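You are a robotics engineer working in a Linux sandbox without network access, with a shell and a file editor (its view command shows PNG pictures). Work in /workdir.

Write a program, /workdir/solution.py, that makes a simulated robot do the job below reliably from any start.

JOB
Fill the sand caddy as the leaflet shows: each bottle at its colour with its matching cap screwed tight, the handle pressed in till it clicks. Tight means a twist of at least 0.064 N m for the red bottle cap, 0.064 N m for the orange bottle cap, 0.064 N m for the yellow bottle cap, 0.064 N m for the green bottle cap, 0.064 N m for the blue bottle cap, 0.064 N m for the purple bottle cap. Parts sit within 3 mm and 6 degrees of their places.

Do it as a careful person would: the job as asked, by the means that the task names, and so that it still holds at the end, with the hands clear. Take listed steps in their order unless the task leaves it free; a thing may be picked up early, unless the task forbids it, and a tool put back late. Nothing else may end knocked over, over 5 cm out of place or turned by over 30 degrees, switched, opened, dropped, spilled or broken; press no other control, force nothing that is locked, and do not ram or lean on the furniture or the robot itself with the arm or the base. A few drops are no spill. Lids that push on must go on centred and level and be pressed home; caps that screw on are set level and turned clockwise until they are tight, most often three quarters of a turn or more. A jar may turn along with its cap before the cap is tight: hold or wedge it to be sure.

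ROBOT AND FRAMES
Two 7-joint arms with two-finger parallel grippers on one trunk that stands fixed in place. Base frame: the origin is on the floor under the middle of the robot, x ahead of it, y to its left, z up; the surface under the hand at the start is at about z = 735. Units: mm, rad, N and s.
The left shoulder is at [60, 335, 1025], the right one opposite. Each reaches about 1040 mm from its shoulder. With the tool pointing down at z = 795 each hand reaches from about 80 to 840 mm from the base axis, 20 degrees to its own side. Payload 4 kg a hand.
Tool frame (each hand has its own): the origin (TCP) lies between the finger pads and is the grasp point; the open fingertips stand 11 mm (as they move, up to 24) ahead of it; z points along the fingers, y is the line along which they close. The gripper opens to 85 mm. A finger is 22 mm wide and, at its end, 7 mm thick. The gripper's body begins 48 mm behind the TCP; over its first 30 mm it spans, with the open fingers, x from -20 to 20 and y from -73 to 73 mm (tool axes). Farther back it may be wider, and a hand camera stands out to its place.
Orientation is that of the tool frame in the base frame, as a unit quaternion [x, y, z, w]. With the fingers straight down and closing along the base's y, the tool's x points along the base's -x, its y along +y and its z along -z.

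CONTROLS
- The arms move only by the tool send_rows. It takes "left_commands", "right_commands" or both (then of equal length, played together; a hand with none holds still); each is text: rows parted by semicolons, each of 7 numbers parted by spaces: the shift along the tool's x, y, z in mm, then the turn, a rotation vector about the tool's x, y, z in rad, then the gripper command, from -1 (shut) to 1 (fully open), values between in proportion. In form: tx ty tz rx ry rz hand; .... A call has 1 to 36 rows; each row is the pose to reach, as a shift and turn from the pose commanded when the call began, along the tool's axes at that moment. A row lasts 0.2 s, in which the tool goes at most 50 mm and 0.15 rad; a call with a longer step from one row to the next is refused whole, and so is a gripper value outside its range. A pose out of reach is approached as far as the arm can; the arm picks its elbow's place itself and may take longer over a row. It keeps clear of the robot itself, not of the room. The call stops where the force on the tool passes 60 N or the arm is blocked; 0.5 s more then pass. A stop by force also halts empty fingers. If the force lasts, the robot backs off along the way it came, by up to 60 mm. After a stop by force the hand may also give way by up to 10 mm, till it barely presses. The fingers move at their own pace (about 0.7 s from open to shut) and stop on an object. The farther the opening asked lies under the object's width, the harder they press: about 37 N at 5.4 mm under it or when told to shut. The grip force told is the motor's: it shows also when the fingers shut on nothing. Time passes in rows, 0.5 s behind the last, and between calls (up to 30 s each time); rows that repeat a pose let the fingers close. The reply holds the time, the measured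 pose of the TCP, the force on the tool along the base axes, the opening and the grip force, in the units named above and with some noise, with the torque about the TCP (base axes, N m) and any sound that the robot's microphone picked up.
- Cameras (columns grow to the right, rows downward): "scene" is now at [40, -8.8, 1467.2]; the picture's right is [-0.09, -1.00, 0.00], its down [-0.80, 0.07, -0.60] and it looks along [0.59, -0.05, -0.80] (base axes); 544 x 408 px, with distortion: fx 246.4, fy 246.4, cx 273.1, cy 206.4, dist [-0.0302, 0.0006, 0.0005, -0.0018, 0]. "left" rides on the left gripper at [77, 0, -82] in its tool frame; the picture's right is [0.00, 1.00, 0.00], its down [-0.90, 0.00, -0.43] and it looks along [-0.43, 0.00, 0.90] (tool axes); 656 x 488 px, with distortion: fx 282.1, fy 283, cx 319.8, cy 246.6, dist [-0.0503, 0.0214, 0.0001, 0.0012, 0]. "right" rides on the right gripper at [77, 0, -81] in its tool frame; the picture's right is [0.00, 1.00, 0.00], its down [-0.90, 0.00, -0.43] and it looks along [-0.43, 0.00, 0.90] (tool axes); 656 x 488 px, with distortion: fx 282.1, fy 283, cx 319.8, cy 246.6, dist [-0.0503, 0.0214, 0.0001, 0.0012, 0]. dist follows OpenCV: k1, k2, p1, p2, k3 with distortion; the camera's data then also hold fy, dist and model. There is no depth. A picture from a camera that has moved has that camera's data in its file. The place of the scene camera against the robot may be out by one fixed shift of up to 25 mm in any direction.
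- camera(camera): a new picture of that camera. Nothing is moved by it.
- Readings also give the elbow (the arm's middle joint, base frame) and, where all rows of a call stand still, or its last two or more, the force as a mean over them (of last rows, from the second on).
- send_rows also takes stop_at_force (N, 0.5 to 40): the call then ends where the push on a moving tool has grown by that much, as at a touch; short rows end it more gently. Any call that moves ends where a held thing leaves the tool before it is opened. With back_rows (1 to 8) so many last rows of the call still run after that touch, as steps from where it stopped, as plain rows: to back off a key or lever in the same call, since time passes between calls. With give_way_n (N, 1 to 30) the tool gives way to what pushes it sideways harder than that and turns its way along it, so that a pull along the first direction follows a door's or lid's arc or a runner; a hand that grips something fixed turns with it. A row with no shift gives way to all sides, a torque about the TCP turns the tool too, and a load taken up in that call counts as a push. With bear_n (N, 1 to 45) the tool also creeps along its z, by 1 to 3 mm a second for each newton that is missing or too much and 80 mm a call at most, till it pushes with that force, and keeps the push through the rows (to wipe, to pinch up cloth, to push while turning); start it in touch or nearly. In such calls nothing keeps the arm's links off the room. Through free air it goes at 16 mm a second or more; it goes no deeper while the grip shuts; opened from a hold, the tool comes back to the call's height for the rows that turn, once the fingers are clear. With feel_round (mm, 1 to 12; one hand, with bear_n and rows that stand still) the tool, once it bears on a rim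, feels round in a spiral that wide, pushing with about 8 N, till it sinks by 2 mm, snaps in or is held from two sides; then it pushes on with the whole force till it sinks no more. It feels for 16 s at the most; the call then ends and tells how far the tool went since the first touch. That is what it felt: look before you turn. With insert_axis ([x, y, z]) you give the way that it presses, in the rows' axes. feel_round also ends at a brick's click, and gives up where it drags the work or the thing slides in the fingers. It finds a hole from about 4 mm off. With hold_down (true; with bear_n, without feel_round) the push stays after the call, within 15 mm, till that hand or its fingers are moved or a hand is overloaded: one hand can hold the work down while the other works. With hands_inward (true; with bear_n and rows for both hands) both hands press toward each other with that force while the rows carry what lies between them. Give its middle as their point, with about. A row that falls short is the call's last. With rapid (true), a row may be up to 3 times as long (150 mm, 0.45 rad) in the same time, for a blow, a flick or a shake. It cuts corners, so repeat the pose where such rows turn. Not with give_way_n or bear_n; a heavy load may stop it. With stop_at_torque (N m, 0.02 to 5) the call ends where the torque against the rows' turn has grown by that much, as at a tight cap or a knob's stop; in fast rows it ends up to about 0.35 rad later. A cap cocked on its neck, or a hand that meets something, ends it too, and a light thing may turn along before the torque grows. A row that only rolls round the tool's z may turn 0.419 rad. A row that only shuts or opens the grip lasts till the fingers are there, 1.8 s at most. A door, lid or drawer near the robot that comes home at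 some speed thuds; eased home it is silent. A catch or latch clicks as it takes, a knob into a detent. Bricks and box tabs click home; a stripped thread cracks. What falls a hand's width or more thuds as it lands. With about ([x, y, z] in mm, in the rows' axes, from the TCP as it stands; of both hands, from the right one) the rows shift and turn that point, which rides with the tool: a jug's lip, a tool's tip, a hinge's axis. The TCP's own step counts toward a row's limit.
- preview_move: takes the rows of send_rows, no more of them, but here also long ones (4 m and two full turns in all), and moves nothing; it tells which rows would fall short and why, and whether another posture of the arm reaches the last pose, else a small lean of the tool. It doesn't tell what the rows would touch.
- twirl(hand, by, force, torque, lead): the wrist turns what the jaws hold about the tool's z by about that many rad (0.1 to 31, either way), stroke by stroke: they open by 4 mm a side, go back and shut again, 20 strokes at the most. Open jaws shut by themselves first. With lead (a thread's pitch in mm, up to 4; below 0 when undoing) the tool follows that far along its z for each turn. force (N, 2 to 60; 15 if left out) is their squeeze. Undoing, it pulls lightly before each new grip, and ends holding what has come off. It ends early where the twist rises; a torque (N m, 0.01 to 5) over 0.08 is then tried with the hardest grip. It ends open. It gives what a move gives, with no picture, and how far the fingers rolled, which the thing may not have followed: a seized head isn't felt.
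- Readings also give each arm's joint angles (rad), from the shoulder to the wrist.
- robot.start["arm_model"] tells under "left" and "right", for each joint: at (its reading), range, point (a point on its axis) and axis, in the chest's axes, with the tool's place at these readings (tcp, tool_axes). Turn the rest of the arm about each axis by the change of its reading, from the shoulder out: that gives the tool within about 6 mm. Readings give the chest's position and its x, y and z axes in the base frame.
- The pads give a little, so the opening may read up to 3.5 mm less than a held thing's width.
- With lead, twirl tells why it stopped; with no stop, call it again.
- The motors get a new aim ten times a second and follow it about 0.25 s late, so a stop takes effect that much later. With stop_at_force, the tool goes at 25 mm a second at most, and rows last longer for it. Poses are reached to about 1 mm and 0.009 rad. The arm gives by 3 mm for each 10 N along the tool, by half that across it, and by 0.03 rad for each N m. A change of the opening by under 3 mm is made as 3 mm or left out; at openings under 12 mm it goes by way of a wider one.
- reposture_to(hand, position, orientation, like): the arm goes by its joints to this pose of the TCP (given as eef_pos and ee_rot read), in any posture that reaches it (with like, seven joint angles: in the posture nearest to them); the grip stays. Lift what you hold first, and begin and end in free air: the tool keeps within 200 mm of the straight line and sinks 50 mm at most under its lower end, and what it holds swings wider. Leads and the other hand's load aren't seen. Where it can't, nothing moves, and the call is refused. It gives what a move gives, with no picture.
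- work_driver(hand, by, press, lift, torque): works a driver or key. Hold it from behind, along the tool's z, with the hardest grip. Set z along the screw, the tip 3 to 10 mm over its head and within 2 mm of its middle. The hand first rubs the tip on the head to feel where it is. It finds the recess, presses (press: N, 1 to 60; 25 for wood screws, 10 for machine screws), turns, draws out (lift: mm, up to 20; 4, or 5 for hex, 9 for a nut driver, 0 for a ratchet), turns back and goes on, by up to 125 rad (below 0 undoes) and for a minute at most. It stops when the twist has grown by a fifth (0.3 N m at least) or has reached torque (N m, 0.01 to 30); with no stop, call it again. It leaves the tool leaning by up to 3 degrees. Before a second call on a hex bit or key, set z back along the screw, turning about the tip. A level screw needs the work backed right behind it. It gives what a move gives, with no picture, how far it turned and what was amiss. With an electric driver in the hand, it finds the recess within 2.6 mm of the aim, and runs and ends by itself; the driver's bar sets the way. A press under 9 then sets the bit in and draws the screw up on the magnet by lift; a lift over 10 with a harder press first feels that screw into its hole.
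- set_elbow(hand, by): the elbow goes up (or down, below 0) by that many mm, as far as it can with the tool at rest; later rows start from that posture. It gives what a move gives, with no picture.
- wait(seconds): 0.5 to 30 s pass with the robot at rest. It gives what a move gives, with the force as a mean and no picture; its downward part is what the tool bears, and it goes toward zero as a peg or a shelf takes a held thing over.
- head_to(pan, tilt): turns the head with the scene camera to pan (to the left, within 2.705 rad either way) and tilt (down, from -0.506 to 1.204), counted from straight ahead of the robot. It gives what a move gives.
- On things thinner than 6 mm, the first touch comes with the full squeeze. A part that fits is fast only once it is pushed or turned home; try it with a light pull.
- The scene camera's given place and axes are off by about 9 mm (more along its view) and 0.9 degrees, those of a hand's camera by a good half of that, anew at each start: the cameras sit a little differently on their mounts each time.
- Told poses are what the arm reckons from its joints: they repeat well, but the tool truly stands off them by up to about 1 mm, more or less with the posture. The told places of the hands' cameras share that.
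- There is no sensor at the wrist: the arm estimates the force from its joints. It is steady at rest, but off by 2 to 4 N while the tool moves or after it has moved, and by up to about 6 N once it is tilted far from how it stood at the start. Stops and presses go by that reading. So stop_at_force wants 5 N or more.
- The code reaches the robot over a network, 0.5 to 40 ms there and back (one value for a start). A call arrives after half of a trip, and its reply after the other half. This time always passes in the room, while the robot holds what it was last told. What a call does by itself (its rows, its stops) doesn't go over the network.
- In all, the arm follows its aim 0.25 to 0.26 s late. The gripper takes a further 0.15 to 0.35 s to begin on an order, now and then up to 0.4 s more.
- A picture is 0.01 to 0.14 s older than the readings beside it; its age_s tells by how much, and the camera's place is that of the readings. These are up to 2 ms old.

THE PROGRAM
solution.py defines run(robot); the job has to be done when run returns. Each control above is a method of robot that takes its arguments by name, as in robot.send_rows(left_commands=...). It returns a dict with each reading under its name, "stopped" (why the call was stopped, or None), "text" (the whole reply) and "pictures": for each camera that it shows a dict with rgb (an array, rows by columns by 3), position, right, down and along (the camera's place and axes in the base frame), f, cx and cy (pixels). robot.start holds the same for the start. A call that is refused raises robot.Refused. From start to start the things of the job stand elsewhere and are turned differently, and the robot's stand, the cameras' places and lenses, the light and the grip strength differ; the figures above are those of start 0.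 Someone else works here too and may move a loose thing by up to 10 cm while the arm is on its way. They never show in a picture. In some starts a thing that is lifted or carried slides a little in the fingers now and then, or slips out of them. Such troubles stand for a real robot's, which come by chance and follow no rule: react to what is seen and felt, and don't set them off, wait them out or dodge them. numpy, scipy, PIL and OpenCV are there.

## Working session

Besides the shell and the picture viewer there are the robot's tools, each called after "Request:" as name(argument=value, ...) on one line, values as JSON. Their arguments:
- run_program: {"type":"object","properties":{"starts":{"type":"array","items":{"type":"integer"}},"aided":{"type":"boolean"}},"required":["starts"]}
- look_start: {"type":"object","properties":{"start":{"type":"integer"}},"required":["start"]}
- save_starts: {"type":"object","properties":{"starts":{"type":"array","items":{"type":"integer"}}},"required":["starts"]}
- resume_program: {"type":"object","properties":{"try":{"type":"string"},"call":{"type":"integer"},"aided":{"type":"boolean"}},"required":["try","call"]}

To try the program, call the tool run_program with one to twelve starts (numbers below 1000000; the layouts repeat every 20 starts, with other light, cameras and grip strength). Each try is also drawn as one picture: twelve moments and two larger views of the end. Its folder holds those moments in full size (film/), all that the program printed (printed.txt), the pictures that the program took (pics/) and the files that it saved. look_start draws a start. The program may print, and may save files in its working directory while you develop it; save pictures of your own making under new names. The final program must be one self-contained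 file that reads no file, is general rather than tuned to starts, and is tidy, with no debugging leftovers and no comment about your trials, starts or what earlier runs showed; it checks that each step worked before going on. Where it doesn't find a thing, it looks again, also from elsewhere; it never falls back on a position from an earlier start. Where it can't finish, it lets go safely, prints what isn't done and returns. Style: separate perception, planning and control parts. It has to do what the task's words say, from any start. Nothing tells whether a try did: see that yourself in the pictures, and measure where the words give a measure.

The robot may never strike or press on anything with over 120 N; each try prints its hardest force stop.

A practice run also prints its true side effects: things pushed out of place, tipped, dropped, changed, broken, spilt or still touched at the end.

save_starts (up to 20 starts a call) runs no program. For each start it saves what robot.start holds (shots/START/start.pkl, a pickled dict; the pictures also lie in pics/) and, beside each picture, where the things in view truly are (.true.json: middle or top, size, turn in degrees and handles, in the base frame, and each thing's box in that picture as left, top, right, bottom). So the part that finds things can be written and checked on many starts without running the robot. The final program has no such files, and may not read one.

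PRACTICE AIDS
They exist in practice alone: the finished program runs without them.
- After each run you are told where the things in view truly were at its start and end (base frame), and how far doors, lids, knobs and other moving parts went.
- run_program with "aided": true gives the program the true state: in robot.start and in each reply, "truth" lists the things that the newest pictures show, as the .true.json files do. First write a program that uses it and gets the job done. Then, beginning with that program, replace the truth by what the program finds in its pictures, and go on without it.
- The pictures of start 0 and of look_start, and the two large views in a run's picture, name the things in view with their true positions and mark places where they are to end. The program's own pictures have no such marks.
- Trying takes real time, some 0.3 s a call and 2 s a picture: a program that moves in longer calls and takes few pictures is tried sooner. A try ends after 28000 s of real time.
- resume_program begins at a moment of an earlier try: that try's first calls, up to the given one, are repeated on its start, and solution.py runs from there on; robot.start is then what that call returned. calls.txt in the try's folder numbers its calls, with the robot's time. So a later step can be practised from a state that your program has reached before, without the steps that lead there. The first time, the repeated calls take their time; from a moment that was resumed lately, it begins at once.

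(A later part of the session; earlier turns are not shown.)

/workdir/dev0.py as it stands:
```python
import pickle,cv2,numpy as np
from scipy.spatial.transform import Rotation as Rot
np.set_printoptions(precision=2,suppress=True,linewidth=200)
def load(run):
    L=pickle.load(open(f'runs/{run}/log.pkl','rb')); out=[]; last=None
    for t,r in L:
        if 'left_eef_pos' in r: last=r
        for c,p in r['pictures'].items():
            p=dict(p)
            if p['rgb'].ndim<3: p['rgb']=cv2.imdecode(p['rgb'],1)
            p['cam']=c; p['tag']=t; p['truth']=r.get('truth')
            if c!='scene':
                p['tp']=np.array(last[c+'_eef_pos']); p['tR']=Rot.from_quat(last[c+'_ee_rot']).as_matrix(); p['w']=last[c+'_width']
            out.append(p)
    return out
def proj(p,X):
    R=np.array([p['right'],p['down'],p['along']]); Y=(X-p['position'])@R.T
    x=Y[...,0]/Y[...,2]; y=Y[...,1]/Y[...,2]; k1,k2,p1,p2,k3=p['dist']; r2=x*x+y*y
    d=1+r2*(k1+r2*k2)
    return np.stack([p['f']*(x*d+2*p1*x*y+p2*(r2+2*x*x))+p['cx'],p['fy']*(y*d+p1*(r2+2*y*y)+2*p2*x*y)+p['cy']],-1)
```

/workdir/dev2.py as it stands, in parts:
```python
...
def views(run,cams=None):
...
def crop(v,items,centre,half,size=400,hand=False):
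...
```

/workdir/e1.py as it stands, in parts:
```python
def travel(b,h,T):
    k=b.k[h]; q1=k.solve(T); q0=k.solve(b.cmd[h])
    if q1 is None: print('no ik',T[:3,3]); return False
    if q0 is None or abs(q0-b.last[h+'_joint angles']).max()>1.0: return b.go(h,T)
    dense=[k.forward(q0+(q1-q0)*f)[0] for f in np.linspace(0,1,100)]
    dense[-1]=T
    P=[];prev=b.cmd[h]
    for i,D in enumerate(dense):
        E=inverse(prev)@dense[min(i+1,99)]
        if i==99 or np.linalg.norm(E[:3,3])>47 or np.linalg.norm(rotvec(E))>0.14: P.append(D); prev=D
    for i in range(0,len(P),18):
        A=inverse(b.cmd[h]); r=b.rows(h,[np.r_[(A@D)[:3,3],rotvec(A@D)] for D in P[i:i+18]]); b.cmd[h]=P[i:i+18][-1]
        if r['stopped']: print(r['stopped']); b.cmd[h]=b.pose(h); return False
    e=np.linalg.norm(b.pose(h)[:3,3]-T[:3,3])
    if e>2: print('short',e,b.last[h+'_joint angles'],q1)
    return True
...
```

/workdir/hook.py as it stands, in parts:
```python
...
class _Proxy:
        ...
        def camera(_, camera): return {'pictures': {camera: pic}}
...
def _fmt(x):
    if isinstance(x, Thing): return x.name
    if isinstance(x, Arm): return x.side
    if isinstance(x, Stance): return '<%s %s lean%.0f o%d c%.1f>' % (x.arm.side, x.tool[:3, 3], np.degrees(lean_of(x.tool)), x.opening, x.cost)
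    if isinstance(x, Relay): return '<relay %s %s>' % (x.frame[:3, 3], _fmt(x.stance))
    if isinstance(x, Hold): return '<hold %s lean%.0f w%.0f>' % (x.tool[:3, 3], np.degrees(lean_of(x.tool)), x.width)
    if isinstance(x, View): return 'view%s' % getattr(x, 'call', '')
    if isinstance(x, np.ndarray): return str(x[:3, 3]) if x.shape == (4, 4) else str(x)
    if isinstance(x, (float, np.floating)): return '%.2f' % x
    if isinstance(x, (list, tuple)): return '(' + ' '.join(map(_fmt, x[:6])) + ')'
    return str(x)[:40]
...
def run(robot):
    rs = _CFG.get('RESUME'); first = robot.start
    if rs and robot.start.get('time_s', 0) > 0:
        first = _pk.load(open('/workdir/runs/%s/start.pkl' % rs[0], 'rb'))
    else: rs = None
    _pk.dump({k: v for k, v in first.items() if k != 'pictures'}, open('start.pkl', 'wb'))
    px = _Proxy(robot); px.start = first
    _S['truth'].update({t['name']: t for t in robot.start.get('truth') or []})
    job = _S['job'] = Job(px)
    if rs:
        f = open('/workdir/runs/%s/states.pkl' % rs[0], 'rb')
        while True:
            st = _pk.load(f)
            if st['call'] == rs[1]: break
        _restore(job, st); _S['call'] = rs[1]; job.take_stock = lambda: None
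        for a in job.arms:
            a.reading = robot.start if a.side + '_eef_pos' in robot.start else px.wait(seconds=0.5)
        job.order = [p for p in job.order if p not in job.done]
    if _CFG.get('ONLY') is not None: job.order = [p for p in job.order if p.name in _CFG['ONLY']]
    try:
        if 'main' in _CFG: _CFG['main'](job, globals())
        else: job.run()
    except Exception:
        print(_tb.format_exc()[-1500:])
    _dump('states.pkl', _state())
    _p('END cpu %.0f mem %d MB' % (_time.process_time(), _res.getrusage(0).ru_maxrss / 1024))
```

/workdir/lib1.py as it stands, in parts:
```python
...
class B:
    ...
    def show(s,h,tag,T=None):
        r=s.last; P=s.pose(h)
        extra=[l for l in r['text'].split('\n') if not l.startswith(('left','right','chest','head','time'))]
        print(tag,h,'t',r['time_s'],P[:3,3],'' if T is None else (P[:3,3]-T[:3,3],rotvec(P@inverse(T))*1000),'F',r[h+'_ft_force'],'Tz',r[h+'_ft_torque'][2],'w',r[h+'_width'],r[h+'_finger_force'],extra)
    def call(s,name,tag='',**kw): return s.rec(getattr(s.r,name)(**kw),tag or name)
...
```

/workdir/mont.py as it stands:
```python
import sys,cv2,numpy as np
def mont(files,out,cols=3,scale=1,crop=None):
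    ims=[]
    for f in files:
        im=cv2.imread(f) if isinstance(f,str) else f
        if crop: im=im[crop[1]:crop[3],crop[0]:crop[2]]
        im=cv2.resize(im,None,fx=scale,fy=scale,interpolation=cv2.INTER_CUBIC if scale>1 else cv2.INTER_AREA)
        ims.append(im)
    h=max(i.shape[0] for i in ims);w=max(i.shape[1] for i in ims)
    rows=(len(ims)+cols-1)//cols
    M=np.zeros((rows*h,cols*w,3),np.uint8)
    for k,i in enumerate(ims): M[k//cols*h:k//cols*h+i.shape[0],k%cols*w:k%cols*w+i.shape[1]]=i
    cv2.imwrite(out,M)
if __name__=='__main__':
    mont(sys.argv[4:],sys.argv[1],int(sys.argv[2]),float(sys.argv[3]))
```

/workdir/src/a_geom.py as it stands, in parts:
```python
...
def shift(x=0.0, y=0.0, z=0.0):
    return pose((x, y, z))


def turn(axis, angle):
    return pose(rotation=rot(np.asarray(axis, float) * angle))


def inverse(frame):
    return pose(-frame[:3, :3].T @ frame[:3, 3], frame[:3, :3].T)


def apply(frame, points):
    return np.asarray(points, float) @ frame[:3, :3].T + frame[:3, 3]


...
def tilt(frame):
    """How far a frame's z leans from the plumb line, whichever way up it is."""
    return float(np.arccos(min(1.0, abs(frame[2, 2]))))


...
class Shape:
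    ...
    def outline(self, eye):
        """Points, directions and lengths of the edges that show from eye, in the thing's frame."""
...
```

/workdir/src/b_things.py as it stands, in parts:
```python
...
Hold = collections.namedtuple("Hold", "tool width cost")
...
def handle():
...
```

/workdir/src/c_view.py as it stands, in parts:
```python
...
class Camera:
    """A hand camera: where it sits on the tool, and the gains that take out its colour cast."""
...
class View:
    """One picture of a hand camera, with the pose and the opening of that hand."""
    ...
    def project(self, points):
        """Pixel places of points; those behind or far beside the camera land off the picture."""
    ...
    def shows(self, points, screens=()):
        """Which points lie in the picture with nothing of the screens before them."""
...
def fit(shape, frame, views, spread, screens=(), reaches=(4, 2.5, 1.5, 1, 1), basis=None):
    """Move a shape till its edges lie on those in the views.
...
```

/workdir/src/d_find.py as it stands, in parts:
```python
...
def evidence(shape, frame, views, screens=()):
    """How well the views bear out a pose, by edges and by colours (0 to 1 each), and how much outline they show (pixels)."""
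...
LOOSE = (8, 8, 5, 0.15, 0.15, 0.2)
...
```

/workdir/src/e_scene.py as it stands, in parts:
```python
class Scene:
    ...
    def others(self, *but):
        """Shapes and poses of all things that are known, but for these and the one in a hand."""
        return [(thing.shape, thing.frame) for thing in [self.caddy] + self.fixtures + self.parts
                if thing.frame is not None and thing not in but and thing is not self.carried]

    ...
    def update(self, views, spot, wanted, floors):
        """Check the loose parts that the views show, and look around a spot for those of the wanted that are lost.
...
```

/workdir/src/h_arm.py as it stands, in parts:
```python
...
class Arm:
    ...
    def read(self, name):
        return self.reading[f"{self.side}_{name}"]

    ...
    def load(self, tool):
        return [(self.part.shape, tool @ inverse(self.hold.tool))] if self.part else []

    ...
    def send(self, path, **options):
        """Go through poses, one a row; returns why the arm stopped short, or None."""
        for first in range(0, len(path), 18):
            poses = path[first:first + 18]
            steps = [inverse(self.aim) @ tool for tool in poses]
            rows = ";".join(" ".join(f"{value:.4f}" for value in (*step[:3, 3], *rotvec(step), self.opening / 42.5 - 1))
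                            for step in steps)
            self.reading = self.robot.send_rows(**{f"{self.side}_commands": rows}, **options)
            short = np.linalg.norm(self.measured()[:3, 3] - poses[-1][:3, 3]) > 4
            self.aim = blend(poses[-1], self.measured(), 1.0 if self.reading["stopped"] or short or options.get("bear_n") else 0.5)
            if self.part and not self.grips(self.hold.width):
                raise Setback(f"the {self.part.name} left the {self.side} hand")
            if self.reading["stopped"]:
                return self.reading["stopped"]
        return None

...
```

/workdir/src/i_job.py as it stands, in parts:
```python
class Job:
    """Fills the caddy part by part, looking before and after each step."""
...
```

View /workdir/runs/012_start4/film.png

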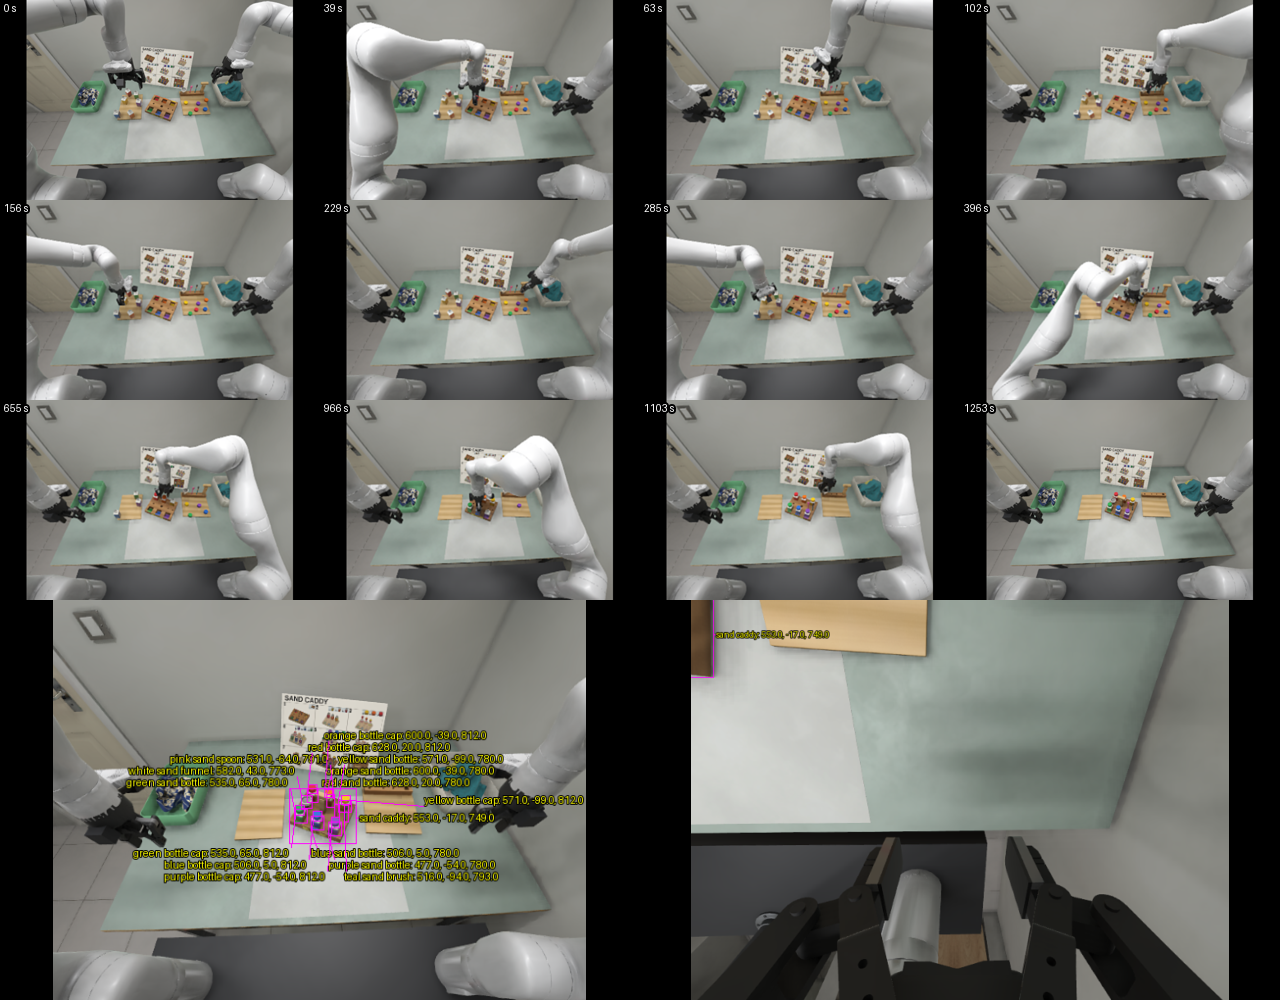

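```bash
cd /workdir; cat > dv.py <<'EOF'
exec(open('/workdir/dev2.py').read())
def loadall(path):
    out=[]
    with open(path,'rb') as f:
        while True:
            try: out.append(pickle.load(f))
            except EOFError: return out
def rdir(r): return glob.glob('/workdir/runs/%s*'%r)[0] if not os.path.isdir('/workdir/runs/'+r) else '/workdir/runs/'+r
def calls(r): return loadall(rdir(r)+'/calls.pkl')
def vlog(r): return {d['call']:d for d in loadall(rdir(r)+'/views.pkl')}
def getview(r,d,arm_state=None):
    cam=Camera(); a=(arm_state or d['state'])['arms'][d['side']]; cam.mount=a['mount']; cam.gains=a['gains']
    p=dict(d['pic']); p['rgb']=cv2.imread(rdir(r)+'/pics/%03d_%s.png'%(d['call'],d['side']))[...,::-1].copy()
    v=View(p,cam,d['tp'],d['w']); v.call=d['call']; v.side=d['side']; return v
class FakeRobot:
    class Refused(Exception): pass
def mkjob(r,st=None):
    R=FakeRobot(); R.start=pickle.load(open(rdir(r)+'/start.pkl','rb')); j=Job(R)
    if st:
        s=j.scene; by={t.name:t for t in [s.caddy]+s.fixtures+s.parts}
        for n,d in st['things'].items(): by[n].__dict__.update(d)
        s.carried=by.get(st['carried']); j.done=[by[n] for n in st['done']]; j.last_seen={by[n]:v for n,v in st['last'].items()}
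        for a in j.arms:
            d=st['arms'][a.side]; a.aim,a.opening,a.part,a.hold=d['aim'],d['opening'],by.get(d['part']),d['hold'] and Hold(*d['hold'])
            a.camera.mount,a.camera.gains=d['mount'],d['gains']
        j.by=by
    return j
def showcalls(r,a,b,side):
    for c in calls(r):
        if a<=c['call']<=b:
            q=c['reply']; 
            if side+'_eef_pos' not in q: print(c['call'],c['name']); continue
            R=Rotation.from_quat(q[side+'_ee_rot']).as_matrix()
            n=max([len(v.split(';')) for k,v in c['args'].items() if 'commands' in k]+[0])
            print(c['call'],'%.1f'%q['time_s'],c['name'],[k[0] for k in c['args'] if 'commands' in k],n,np.array(q[side+'_eef_pos']),'lean%.0f'%np.degrees(np.arccos(-R[2,2])),'f',np.array(q[side+'_ft_force']),'q',np.array(q[side+'_joint angles']),'w',q[side+'_width'],(q['stopped'] or '')[:60])
def overlay(v,items,scale=1.5):
    im=cv2.resize(v.rgb[...,::-1],None,fx=scale,fy=scale,interpolation=cv2.INTER_CUBIC)
    for sh,F in items:
        P=apply(F,sh.outline(apply(inverse(F),v.eye))[0])
        if len(P)==0: continue
        P=P[v.shows(P)]
        for q in (v.project(P)+0.5)*scale-0.5: cv2.circle(im,tuple(np.clip(q*8,-1e5,1e5).astype(int)),6,(255,255,0),-1,cv2.LINE_AA,3)
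    cv2.putText(im,str(v.call),(5,20),0,0.6,(0,0,255),2)
    return im
EOF
cat > q1.py <<'EOF'
exec(open('dv.py').read())
showcalls('012_start4',88,120,'right')
for c in calls('012_start4'):
    if 100<c['call']<135 and c['reply'].get('truth'):
        print(c['call'],[(t['name'][:8],t['centre']) for t in c['reply']['truth'] if 'red bottle cap' in t['name'] or 'brush' in t['name']])
EOF
OMP_NUM_THREADS=1 python q1.py; tail -c 4200 runs/012_start4/printed.txt | head -0; grep -n -A14 "^\[ 480" runs/012_start4/printed.txt | cut -c1-260 | head -30
```

```text
88 203.6 send_rows ['l'] 18 [ 329.9 -400.2  999.3] lean0 f [-0.5  0.3 -0.7] q [-0.64 -0.   -0.38  2.02  0.    1.12  0.26] w 85.2 
89 204.5 send_rows ['l'] 2 [ 329.9 -400.2  999.4] lean0 f [-0.7  0.3 -0.9] q [-0.64 -0.   -0.38  2.02  0.    1.12  0.26] w 85.2 
90 206.9 send_rows ['r'] 8 [ 553.3 -266.2  928.1] lean0 f [1.4 0.3 0.7] q [-0.15  0.59 -0.45  1.5   0.27  1.11 -0.35] w 85.2 
91 camera
92 209.4 send_rows ['r'] 9 [ 575.5 -213.7  904.2] lean0 f [0.8 0.1 0. ] q [-0.15  0.75 -0.69  1.4   0.49  1.17  0.46] w 85.2 
93 camera
94 211.9 reposture_to [] 0 [ 575.  -214.5  904.6] lean0 f [-0.9 -0.4  1. ] q [ 0.22  0.64 -0.    1.42  0.    1.08  0.83] w 85.2 
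95 214.7 send_rows ['r'] 11 [ 526.2 -276.3  909.1] lean14 f [-0.5  1.1  0.6] q [ 0.09  0.42 -0.18  1.85  0.37  0.73  1.59] w 85.2 
96 camera
97 219.0 send_rows ['r'] 18 [ 537.2 -292.4  905. ] lean10 f [-0.5  0.1  1.8] q [ 0.26  0.45  0.22  1.8  -0.08  0.75  0.24] w 85.2 
98 223.1 send_rows ['r'] 18 [ 557.8 -308.3  906.6] lean11 f [-0.7 -0.5  0.6] q [ 0.37  0.52  0.58  1.74 -0.53  0.87 -1.11] w 85.2 
99 225.8 send_rows ['r'] 11 [ 570.6 -319.3  910.9] lean14 f [-1.2  0.6  0.5] q [ 0.43  0.59  0.81  1.72 -0.77  0.99 -1.93] w 85.2 
100 camera
101 228.7 reposture_to [] 0 [ 570.7 -319.5  911.2] lean14 f [-1.6 -1.2  0.8] q [-0.1   0.5  -0.01  1.7  -0.25  0.79 -2.36] w 85.2 
102 231.2 send_rows ['r'] 10 [ 643.8 -309.1  903.9] lean0 f [-0.6 -0.3 -0.3] q [-0.03  0.78 -0.12  1.17  0.09  1.21 -1.66] w 85.2 
103 camera
104 239.7 send_rows ['r'] 15 [ 615.2 -344.2  884.7] lean0 f [-0.3 -0.2  1.1] q [-0.3   0.79 -0.52  1.32  0.4   1.14 -0.26] w 85.2 
105 240.6 send_rows ['r'] 2 [ 614.6 -343.6  837.5] lean0 f [0. 0. 1.] q [-0.29  0.84 -0.49  1.38  0.43  1.03 -0.28] w 85.2 
106 camera
107 241.8 send_rows ['r'] 3 [ 612.6 -265.   821.4] lean0 f [-0.3  0.   0.2] q [-0.14  0.87 -0.49  1.39  0.44  1.   -0.44] w 85.2 
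108 camera
109 245.5 send_rows ['r'] 15 [ 612.8 -378.5  827.7] lean14 f [-1.7  0.9  1.5] q [-0.43  0.83 -0.72  1.64  0.96  0.85  0.85] w 85.2 
110 camera
111 246.6 send_rows ['r'] 2 [ 613.1 -379.5  885.5] lean15 f [-0.3  0.3  0.3] q [-0.48  0.76 -0.81  1.58  0.88  0.97  0.94] w 85.2 
112 250.7 send_rows ['r'] 18 [ 627.2 -350.9  881.1] lean10 f [-1.5 -0.3  0.5] q [-0.31  0.7  -0.47  1.51  0.43  0.85 -0.44] w 85.2 
113 254.8 send_rows ['r'] 18 [ 647.  -320.3  884. ] lean13 f [-2.8  0.6  1.1] q [-0.14  0.68 -0.14  1.46 -0.07  0.81 -1.77] w 85.2 
114 256.0 send_rows ['r'] 3 [ 651.  -316.8  884.8] lean14 f [-0.3 -0.2  1. ] q [-0.11  0.68 -0.08  1.45 -0.14  0.82 -1.96] w 85.2 
115 256.9 send_rows ['r'] 2 [ 652.5 -315.3  838. ] lean15 f [-0.1  0.3  6.8] q [-0.11  0.75 -0.08  1.51 -0.16  0.69 -1.93] w 85.2 
116 261.1 send_rows ['r'] 18 [ 351.4 -398.3  994. ] lean1 f [0.1 1.1 0.1] q [-0.73  0.06 -0.5   1.98  0.02  1.1   0.09] w 85.2 
117 262.0 send_rows ['r'] 2 [ 329.9 -400.9  998.9] lean0 f [0.5 0.9 1. ] q [-0.76  0.01 -0.49  2.02 -0.    1.12  0.27] w 85.2 
118 265.2 send_rows ['l'] 9 [ 329.9 -400.8  999. ] lean0 f [0.5 0.9 0.7] q [-0.75  0.01 -0.49  2.02 -0.    1.12  0.27] w 85.2 
119 camera
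120 268.7 send_rows ['l'] 14 [ 329.9 -400.8  999.1] lean0 f [0.  1.1 0.5] q [-0.75  0.01 -0.49  2.02 -0.    1.12  0.27] w 85.2 
101 [('teal san', [670.0, -291.0, 799.0]), ('red bott', [515.0, -271.0, 753.0])]
102 [('teal san', [670.0, -291.0, 799.0]), ('red bott', [515.0, -271.0, 753.0])]
103 [('teal san', [670.0, -291.0, 799.0]), ('red bott', [515.0, -271.0, 753.0])]
104 [('teal san', [670.0, -291.0, 799.0]), ('red bott', [515.0, -271.0, 753.0])]
105 [('teal san', [670.0, -291.0, 799.0]), ('red bott', [515.0, -271.0, 753.0])]
106 [('teal san', [670.0, -291.0, 799.0]), ('red bott', [515.0, -271.0, 753.0])]
107 [('teal san', [670.0, -291.0, 799.0]), ('red bott', [515.0, -271.0, 753.0])]
108 [('teal san', [670.0, -291.0, 799.0]), ('red bott', [515.0, -271.0, 753.0])]
109 [('teal san', [674.0, -291.0, 799.0]), ('red bott', [518.0, -274.0, 753.0])]
110 [('teal san', [674.0, -291.0, 799.0]), ('red bott', [518.0, -274.0, 753.0])]
111 [('teal san', [674.0, -291.0, 799.0]), ('red bott', [518.0, -274.0, 753.0])]
112 [('teal san', [674.0, -291.0, 799.0]), ('red bott', [518.0, -274.0, 753.0])]
113 [('teal san', [674.0, -291.0, 799.0]), ('red bott', [518.0, -274.0, 753.0])]
114 [('teal san', [674.0, -291.0, 799.0]), ('red bott', [518.0, -274.0, 753.0])]
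115 [('teal san', [674.0, -291.0, 799.0]), ('red bott', [518.0, -274.0, 753.0])]
116 [('teal san', [651.0, -299.0, 799.0]), ('red bott', [498.0, -270.0, 753.0])]
117 [('teal san', [651.0, -299.0, 799.0]), ('red bott', [498.0, -270.0, 753.0])]
118 [('teal san', [651.0, -299.0, 799.0]), ('red bott', [498.0, -270.0, 753.0])]
119 [('teal san', [651.0, -299.0, 799.0]), ('red bott', [498.0, -270.0, 753.0])]
120 [('teal san', [651.0, -299.0, 799.0]), ('red bott', [498.0, -270.0, 753.0])]
121 [('teal san', [651.0, -299.0, 799.0]), ('red bott', [498.0, -270.0, 753.0])]
122 [('teal san', [651.0, -299.0, 799.0]), ('red bott', [498.0, -270.0, 753.0])]
123 [('teal san', [651.0, -299.0, 799.0]), ('red bott', [498.0, -270.0, 753.0])]
124 [('teal san', [651.0, -299.0, 799.0]), ('red bott', [498.0, -270.0, 753.0])]
125 [('teal san', [651.0, -299.0, 799.0]), ('red bott', [498.0, -270.0, 753.0])]
126 [('teal san', [651.0, -299.0, 799.0]), ('red bott', [498.0, -270.0, 753.0])]
127 [('teal san', [651.0, -299.0, 799.0]), ('red bott', [498.0, -270.0, 753.0])]
128 [('teal san', [651.0, -299.0, 799.0]), ('red bott', [498.0, -270.0, 753.0])]
129 [('teal san', [651.0, -299.0, 799.0]), ('red bott', [498.0, -270.0, 753.0])]
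130 [('teal san', [651.0, -299.0, 799.0]), ('red bott', [498.0, -270.0, 753.0])]
131 [('teal san', [651.0, -299.0, 799.0]), ('red bott', [498.0, -270.0, 753.0])]
132 [('teal san', [651.0, -299.0, 799.0]), ('red bott', [498.0, -270.0, 753.0])]
133 [('teal san', [651.0, -299.0, 799.0]), ('red bott', [498.0, -270.0, 753.0])]
134 [('teal san', [651.0, -299.0, 799.0]), ('red bott', [498.0, -270.0, 753.0])]
312:[ 480 1141.6]      ~ send_rows stopped in row 14 (right hand): the force on the tool changed by as much as was asked; the commanded pose now lies on the row's line, as far along as the tool got 
313:[ 480 1141.6]   feel -> short 6.6 f [ 0.3 -1.6  0.8]
314-[ 482 1144.7]  press_home handle
315-[ 483 1144.7]   inspect -> handle 4.23 [552.5 -16.9 810.2] up1.00 h-116
316-[ 484 1146.4]   grip -> width 0.0 force 23.1
317-[ 487 1153.0]      ~ send_rows None {'heard': 'snap'}
318-[ 487 1153.0]   feel -> short 12.9 f [-6.2 -3.5 32.2]
319-Trying to put in the handle: the right arm did not get there: it fell short.
320-[ 488 1154.3] install handle
321-[ 488 1154.3]  press_home handle
322-[ 490 1155.7]   inspect -> handle 1.59 [551.9 -17.2 807.6] up1.00 h-117
323-[ 491 1157.4]   grip -> width 0.0 force 22.8
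324-[ 494 1163.4]   feel -> short 13.0 f [-8.5 -6.2 36.9]
325-Trying to put in the handle: the right arm did not get there: it fell short.
326-[ 495 1164.9] install handle
327-[ 495 1164.9]  press_home handle
```

```bash
cd /workdir; cat > q1.py <<'EOF'
exec(open('dv.py').read())
r='012_start4'; L=vlog(r)
print([(c,d['stack'][-1]) for c,d in L.items() if c<60 or c>464])
j=mkjob(r,L[57]['state']); s=j.scene
V=[getview(r,L[c]) for c in L if 44<c<=57]
sh=s.handle.shape
F=shift(670.4,-342.7,750)@turn(Z,np.pi/2)
F=fit(sh,F,V,LOOSE,s.others()); print(F,np.degrees(tilt(F)),evidence(sh,F,V,s.others()))
ims=[crop(v,[(sh,F)],apply(F,sh.centre),80,400) for v in V]
for c in (467,474,476,483,490,497):
    if c in L:
        v=getview(r,L[c]); st=L[c]['state']; a=st['arms']['right']
        G=v.tool@inverse(a['hold'][0]) if a['hold'] else st['things']['handle']['frame']
        ims.append(crop(v,[(sh,G)],apply(G,sh.centre+(0,0,25)),70,400))
mont(ims,'v/a.png',4)
print(min(c['reply'].get('left_elbow',[0,0,2000])[2] for c in calls(r)),min(c['reply'].get('right_elbow',[0,0,2000])[2] for c in calls(r)))
showcalls(r,184,200,'left')
EOF
OMP_NUM_THREADS=1 python q1.py
```

```text
[(4, 'take_stock'), (7, 'take_stock'), (10, 'take_stock'), (13, 'calibrate'), (16, 'calibrate'), (18, 'calibrate'), (20, 'calibrate'), (25, 'take_stock'), (28, 'take_stock'), (31, 'take_stock'), (35, 'calibrate'), (38, 'calibrate'), (40, 'calibrate'), (43, 'calibrate'), (46, 'survey'), (48, 'survey'), (50, 'survey'), (54, 'survey'), (57, 'survey'), (465, 'inspect'), (467, 'pick'), (474, 'line_up'), (476, 'line_up'), (478, 'line_up'), (483, 'inspect'), (490, 'inspect'), (497, 'inspect'), (504, 'inspect'), (511, 'inspect'), (518, 'inspect'), (525, 'inspect'), (532, 'inspect'), (539, 'inspect'), (546, 'inspect')][ WARN:0@1.872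] global loadsave.cpp:275 findDecoder imread_('/workdir/runs/012_start4/pics/046_right.png'): can't open/read file: check file path/integrity
Traceback (most recent call last):
  File "/workdir/q1.py", line 5, in <module>
    V=[getview(r,L[c]) for c in L if 44<c<=57]
       ~~~~~~~^^^^^^^^
  File "<string>", line 13, in getview
TypeError: 'NoneType' object is not subscriptable
```

View /workdir/v/a.png

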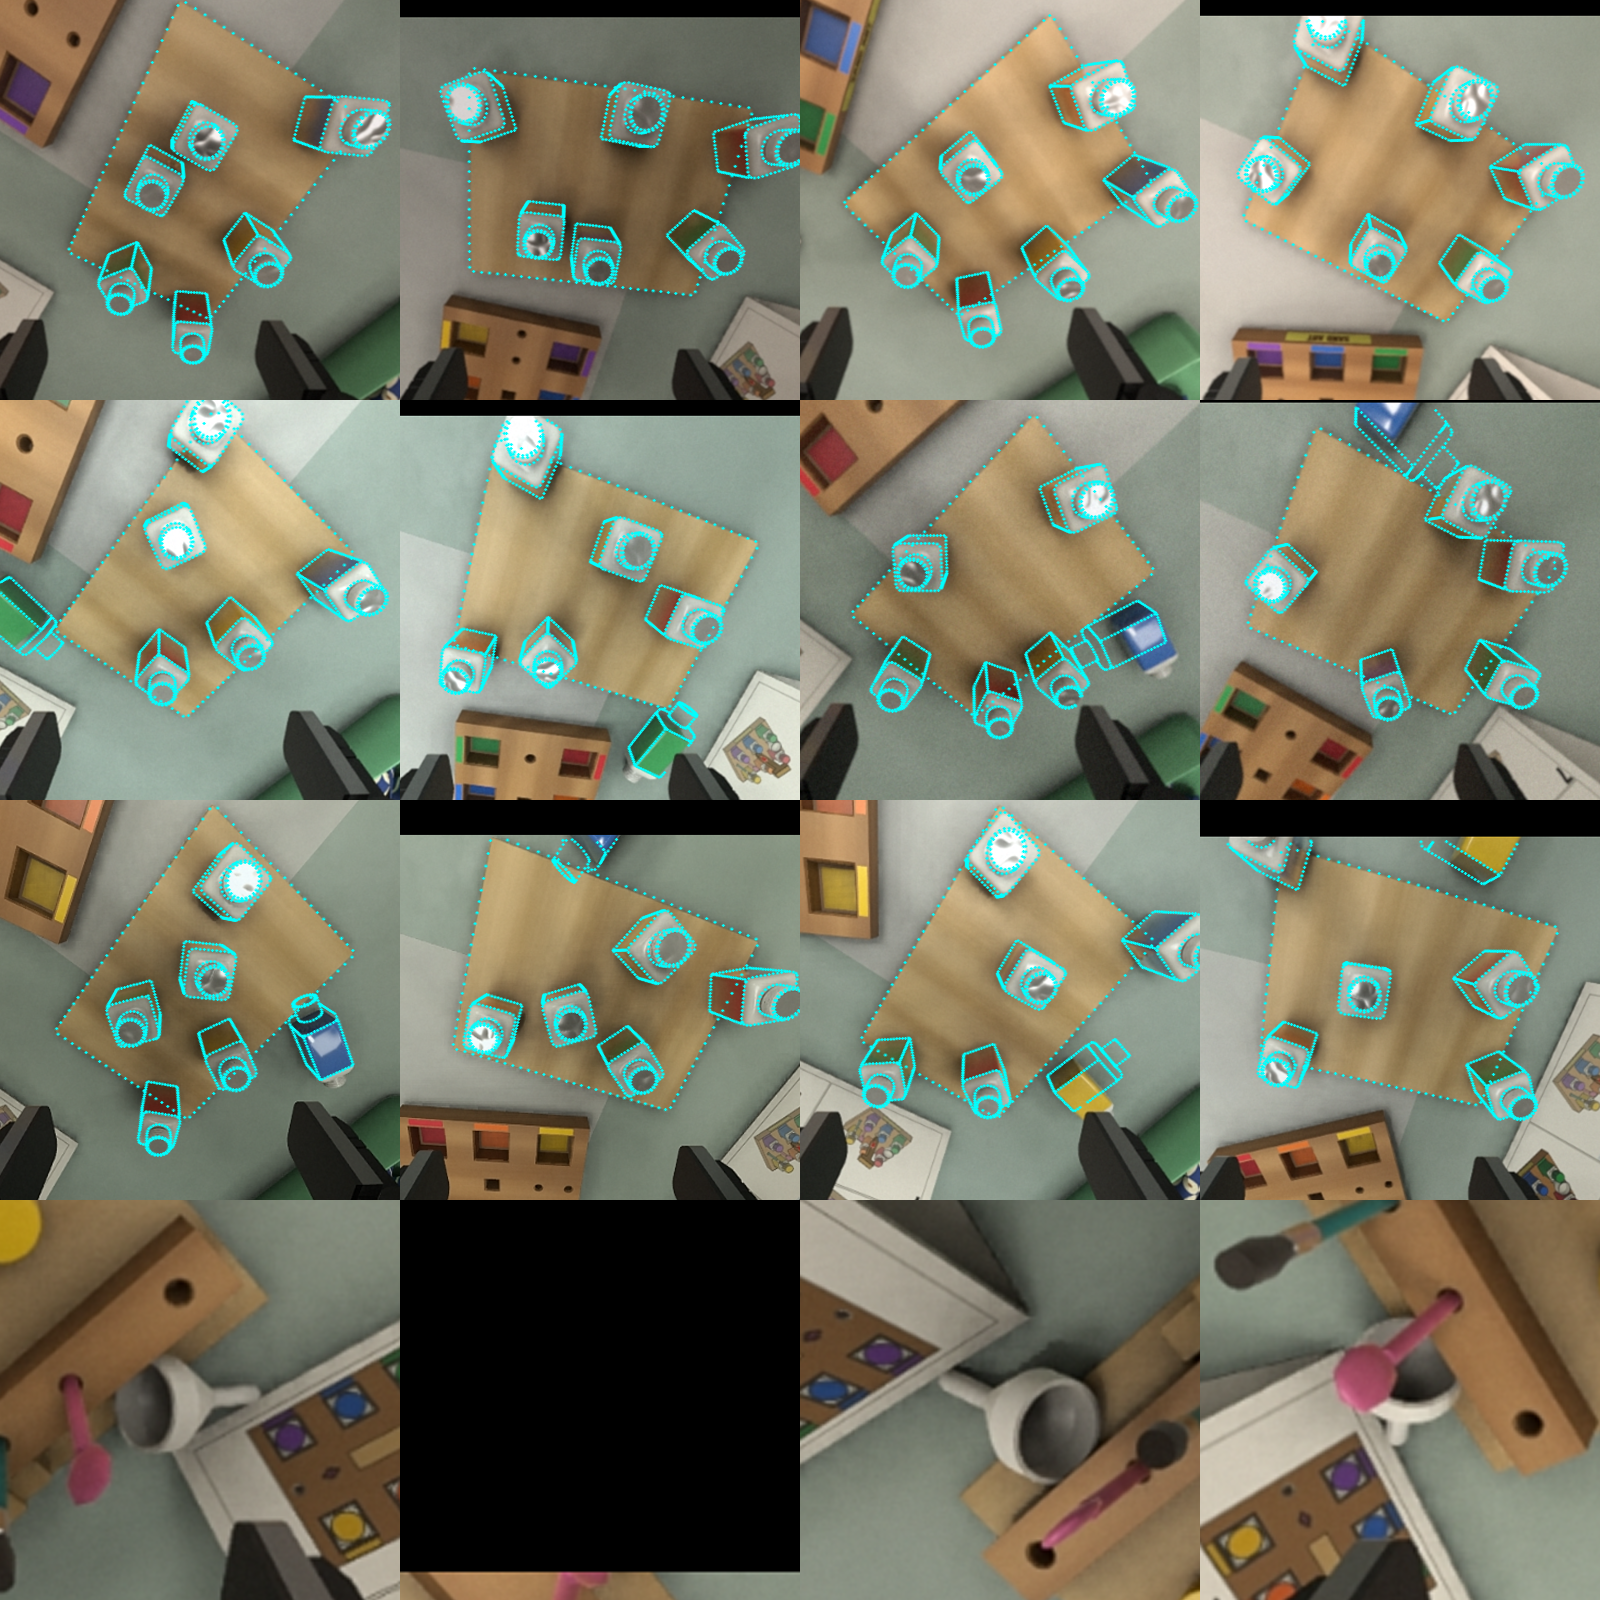

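```bash
cd /workdir; ls runs/012_start4/pics/*.png | wc -l;  ls runs/012_start4/pics/*.png | xargs -n1 basename | tr '\n' ' ' | head -c 1500; echo; sed -n '1,8p;44,50p' runs/012_start4/calls.txt; du -sh runs/012_start4; df -h /workdir | tail -1; ls runs/012_start4
```

```text
142
000_left.png 000_right.png 000_scene.png 006_left.png 010_left.png 014_left.png 018_left.png 022_left.png 025_left.png 027_left.png 034_right.png 038_right.png 042_right.png 048_right.png 052_right.png 054_right.png 058_right.png 062_right.png 064_right.png 067_right.png 072_right.png 076_right.png 080_left.png 082_left.png 086_left.png 091_left.png 094_left.png 097_left.png 100_left.png 104_left.png 109_left.png 112_left.png 117_right.png 119_right.png 123_right.png 127_right.png 131_right.png 134_right.png 137_right.png 139_right.png 149_left.png 152_left.png 155_left.png 160_left.png 163_left.png 168_right.png 170_right.png 173_right.png 178_right.png 181_right.png 185_left.png 193_left.png 195_left.png 201_left.png 203_left.png 210_left.png 212_left.png 218_left.png 220_left.png 228_left.png 230_left.png 236_left.png 238_left.png 241_left.png 244_left.png 249_left.png 252_left.png 257_right.png 259_right.png 262_right.png 266_right.png 270_right.png 272_right.png 279_right.png 281_right.png 287_right.png 293_right.png 296_right.png 303_right.png 305_right.png 310_right.png 316_right.png 318_right.png 325_right.png 327_right.png 332_right.png 338_right.png 341_left.png 349_left.png 351_left.png 356_left.png 358_left.png 365_left.png 368_left.png 373_left.png 375_left.png 383_left.png 385_left.png 390_left.png 393_right.png 402_right.png 404_right.png 409_right.png 415_right.png 417_right.png 424_right.png 426_right.png 431_right.png 437_right.png 440_right.png 446_right.pn
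1 7.3 s reposture_to
2 14.9 s reposture_to
3 16.6 s send_rows
4 16.6 s camera
5 20.9 s send_rows
6 23.2 s send_rows
7 23.2 s camera
8 25.4 s reposture_to
44 102.0 s send_rows
45 103.5 s send_rows
46 103.6 s camera
47 106.2 s send_rows
48 106.2 s camera
49 109.0 s send_rows
50 109.0 s camera
60M	runs/012_start4
/dev/vda        252G  2.0G   80G   3% /
calls.pkl
calls.txt
film
film.png
pics
printed.txt
solution.py
start.pkl
states.pkl
views.pkl
```

```bash
cd /workdir; python - <<'EOF'
s=open('dv.py').read()
s=s.replace("def vlog(r): return {d['call']:d for d in loadall(rdir(r)+'/views.pkl')}",'''def vlog(r):
    import json
    L=loadall(rdir(r)+'/views.pkl'); F=sorted((f for f in glob.glob(rdir(r)+'/pics/*.json') if 'true' not in f and 'scene' not in f),key=lambda f:int(os.path.basename(f).split('_')[0]))
    k=0
    for d in L:
        for i in range(k,len(F)):
            if np.abs(np.array(json.load(open(F[i]))['position'])-d['pic']['position']).max()<0.06 and not os.path.basename(F[i]).startswith('000'): d['file']=F[i][:-4]+'png'; k=i+1; break
    return {d['call']:d for d in L}''')
s=s.replace("cv2.imread(rdir(r)+'/pics/%03d_%s.png'%(d['call'],d['side']))","cv2.imread(d['file'])")
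open('dv.py','w').write(s)
EOF
OMP_NUM_THREADS=1 python q1.py | tail -n +2
```

```text
[[   0.     -1.     -0.    670.76]
 [   1.      0.      0.01 -343.1 ]
 [  -0.01   -0.      1.    751.42]
 [   0.      0.      0.      1.  ]] 0.3970937709710675 (np.float64(0.6818237035620357), np.float64(0.9933387497399113), np.float64(1795.4250594733307))
1222.0 1206.8
184 378.6 send_rows ['l'] 1 [608.3 260.8 856.2] lean0 f [ 0.   0.2 -0.6] q [ 0.28  0.76  0.27  1.39 -0.21  1.02  0.34] w 52.1 
185 381.3 send_rows ['l'] 11 [608.7 261.6 805.8] lean0 f [-0.9  0.5  0.1] q [ 0.26  0.83  0.25  1.43 -0.23  0.91  0.36] w 52.1 
186 382.4 send_rows ['l'] 1 [608.4 261.4 806.6] lean0 f [-1.4  0.5 -0.4] q [ 0.26  0.82  0.25  1.43 -0.23  0.91  0.36] w 34.1 
187 383.7 send_rows ['l'] 4 [608.4 261.7 836. ] lean0 f [ 1.  -0.1 -1.7] q [ 0.28  0.78  0.28  1.41 -0.24  0.98  0.37] w 34.1 
188 384.9 send_rows ['l'] 3 [609.  261.7 920.4] lean0 f [ 0.3  0.6 -0.7] q [ 0.28  0.68  0.29  1.3  -0.2   1.19  0.34] w 34.1 
189 387.6 send_rows ['l'] 10 [ 570.7 -100.4  919. ] lean0 f [ 0.6 -0.3 -0.3] q [ 0.77  1.01  0.26  0.64 -0.22  1.52 -0.17] w 34.1 
190 388.4 send_rows ['l'] 1 [569.9 -99.6 894.6] lean0 f [ 0.9  0.2 -2. ] q [ 0.78  1.01  0.26  0.72 -0.21  1.44 -0.16] w 34.1 
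191 camera
192 389.5 send_rows ['l'] 2 [569.9 -99.  831.4] lean0 f [ 0.   1.9 -0.3] q [ 0.78  1.06  0.24  0.81 -0.22  1.29 -0.15] w 34.1 
193 camera
194 390.4 send_rows ['l'] 1 [568.3 -98.9 828.7] lean0 f [-0.7  1.3 -0.7] q [ 0.79  1.05  0.24  0.84 -0.21  1.26 -0.15] w 34.1 
195 394.4 send_rows ['l'] 16 [569.4 -99.4 804.7] lean0 f [ 0.4  0.7 -0.7] q [ 0.79  1.08  0.24  0.86 -0.22  1.22 -0.14] w 34.1 stopped in row 16 (left hand): the force on the tool changed
196 395.5 send_rows ['l'] 1 [569.4 -99.4 804.6] lean0 f [ 0.4  0.7 -0.9] q [ 0.79  1.08  0.24  0.86 -0.22  1.22 -0.14] w 52.1 
197 397.2 send_rows ['l'] 6 [569.1 -98.2 869.3] lean0 f [ 0.9 -0.2  0.5] q [ 0.78  1.01  0.24  0.78 -0.2   1.36 -0.16] w 52.1 
198 camera
199 399.9 send_rows ['l'] 10 [545.1 251.4 929.8] lean0 f [0.5 0.5 0.7] q [ 0.3   0.53  0.23  1.54 -0.13  1.09  0.47] w 85.2 
200 camera
```

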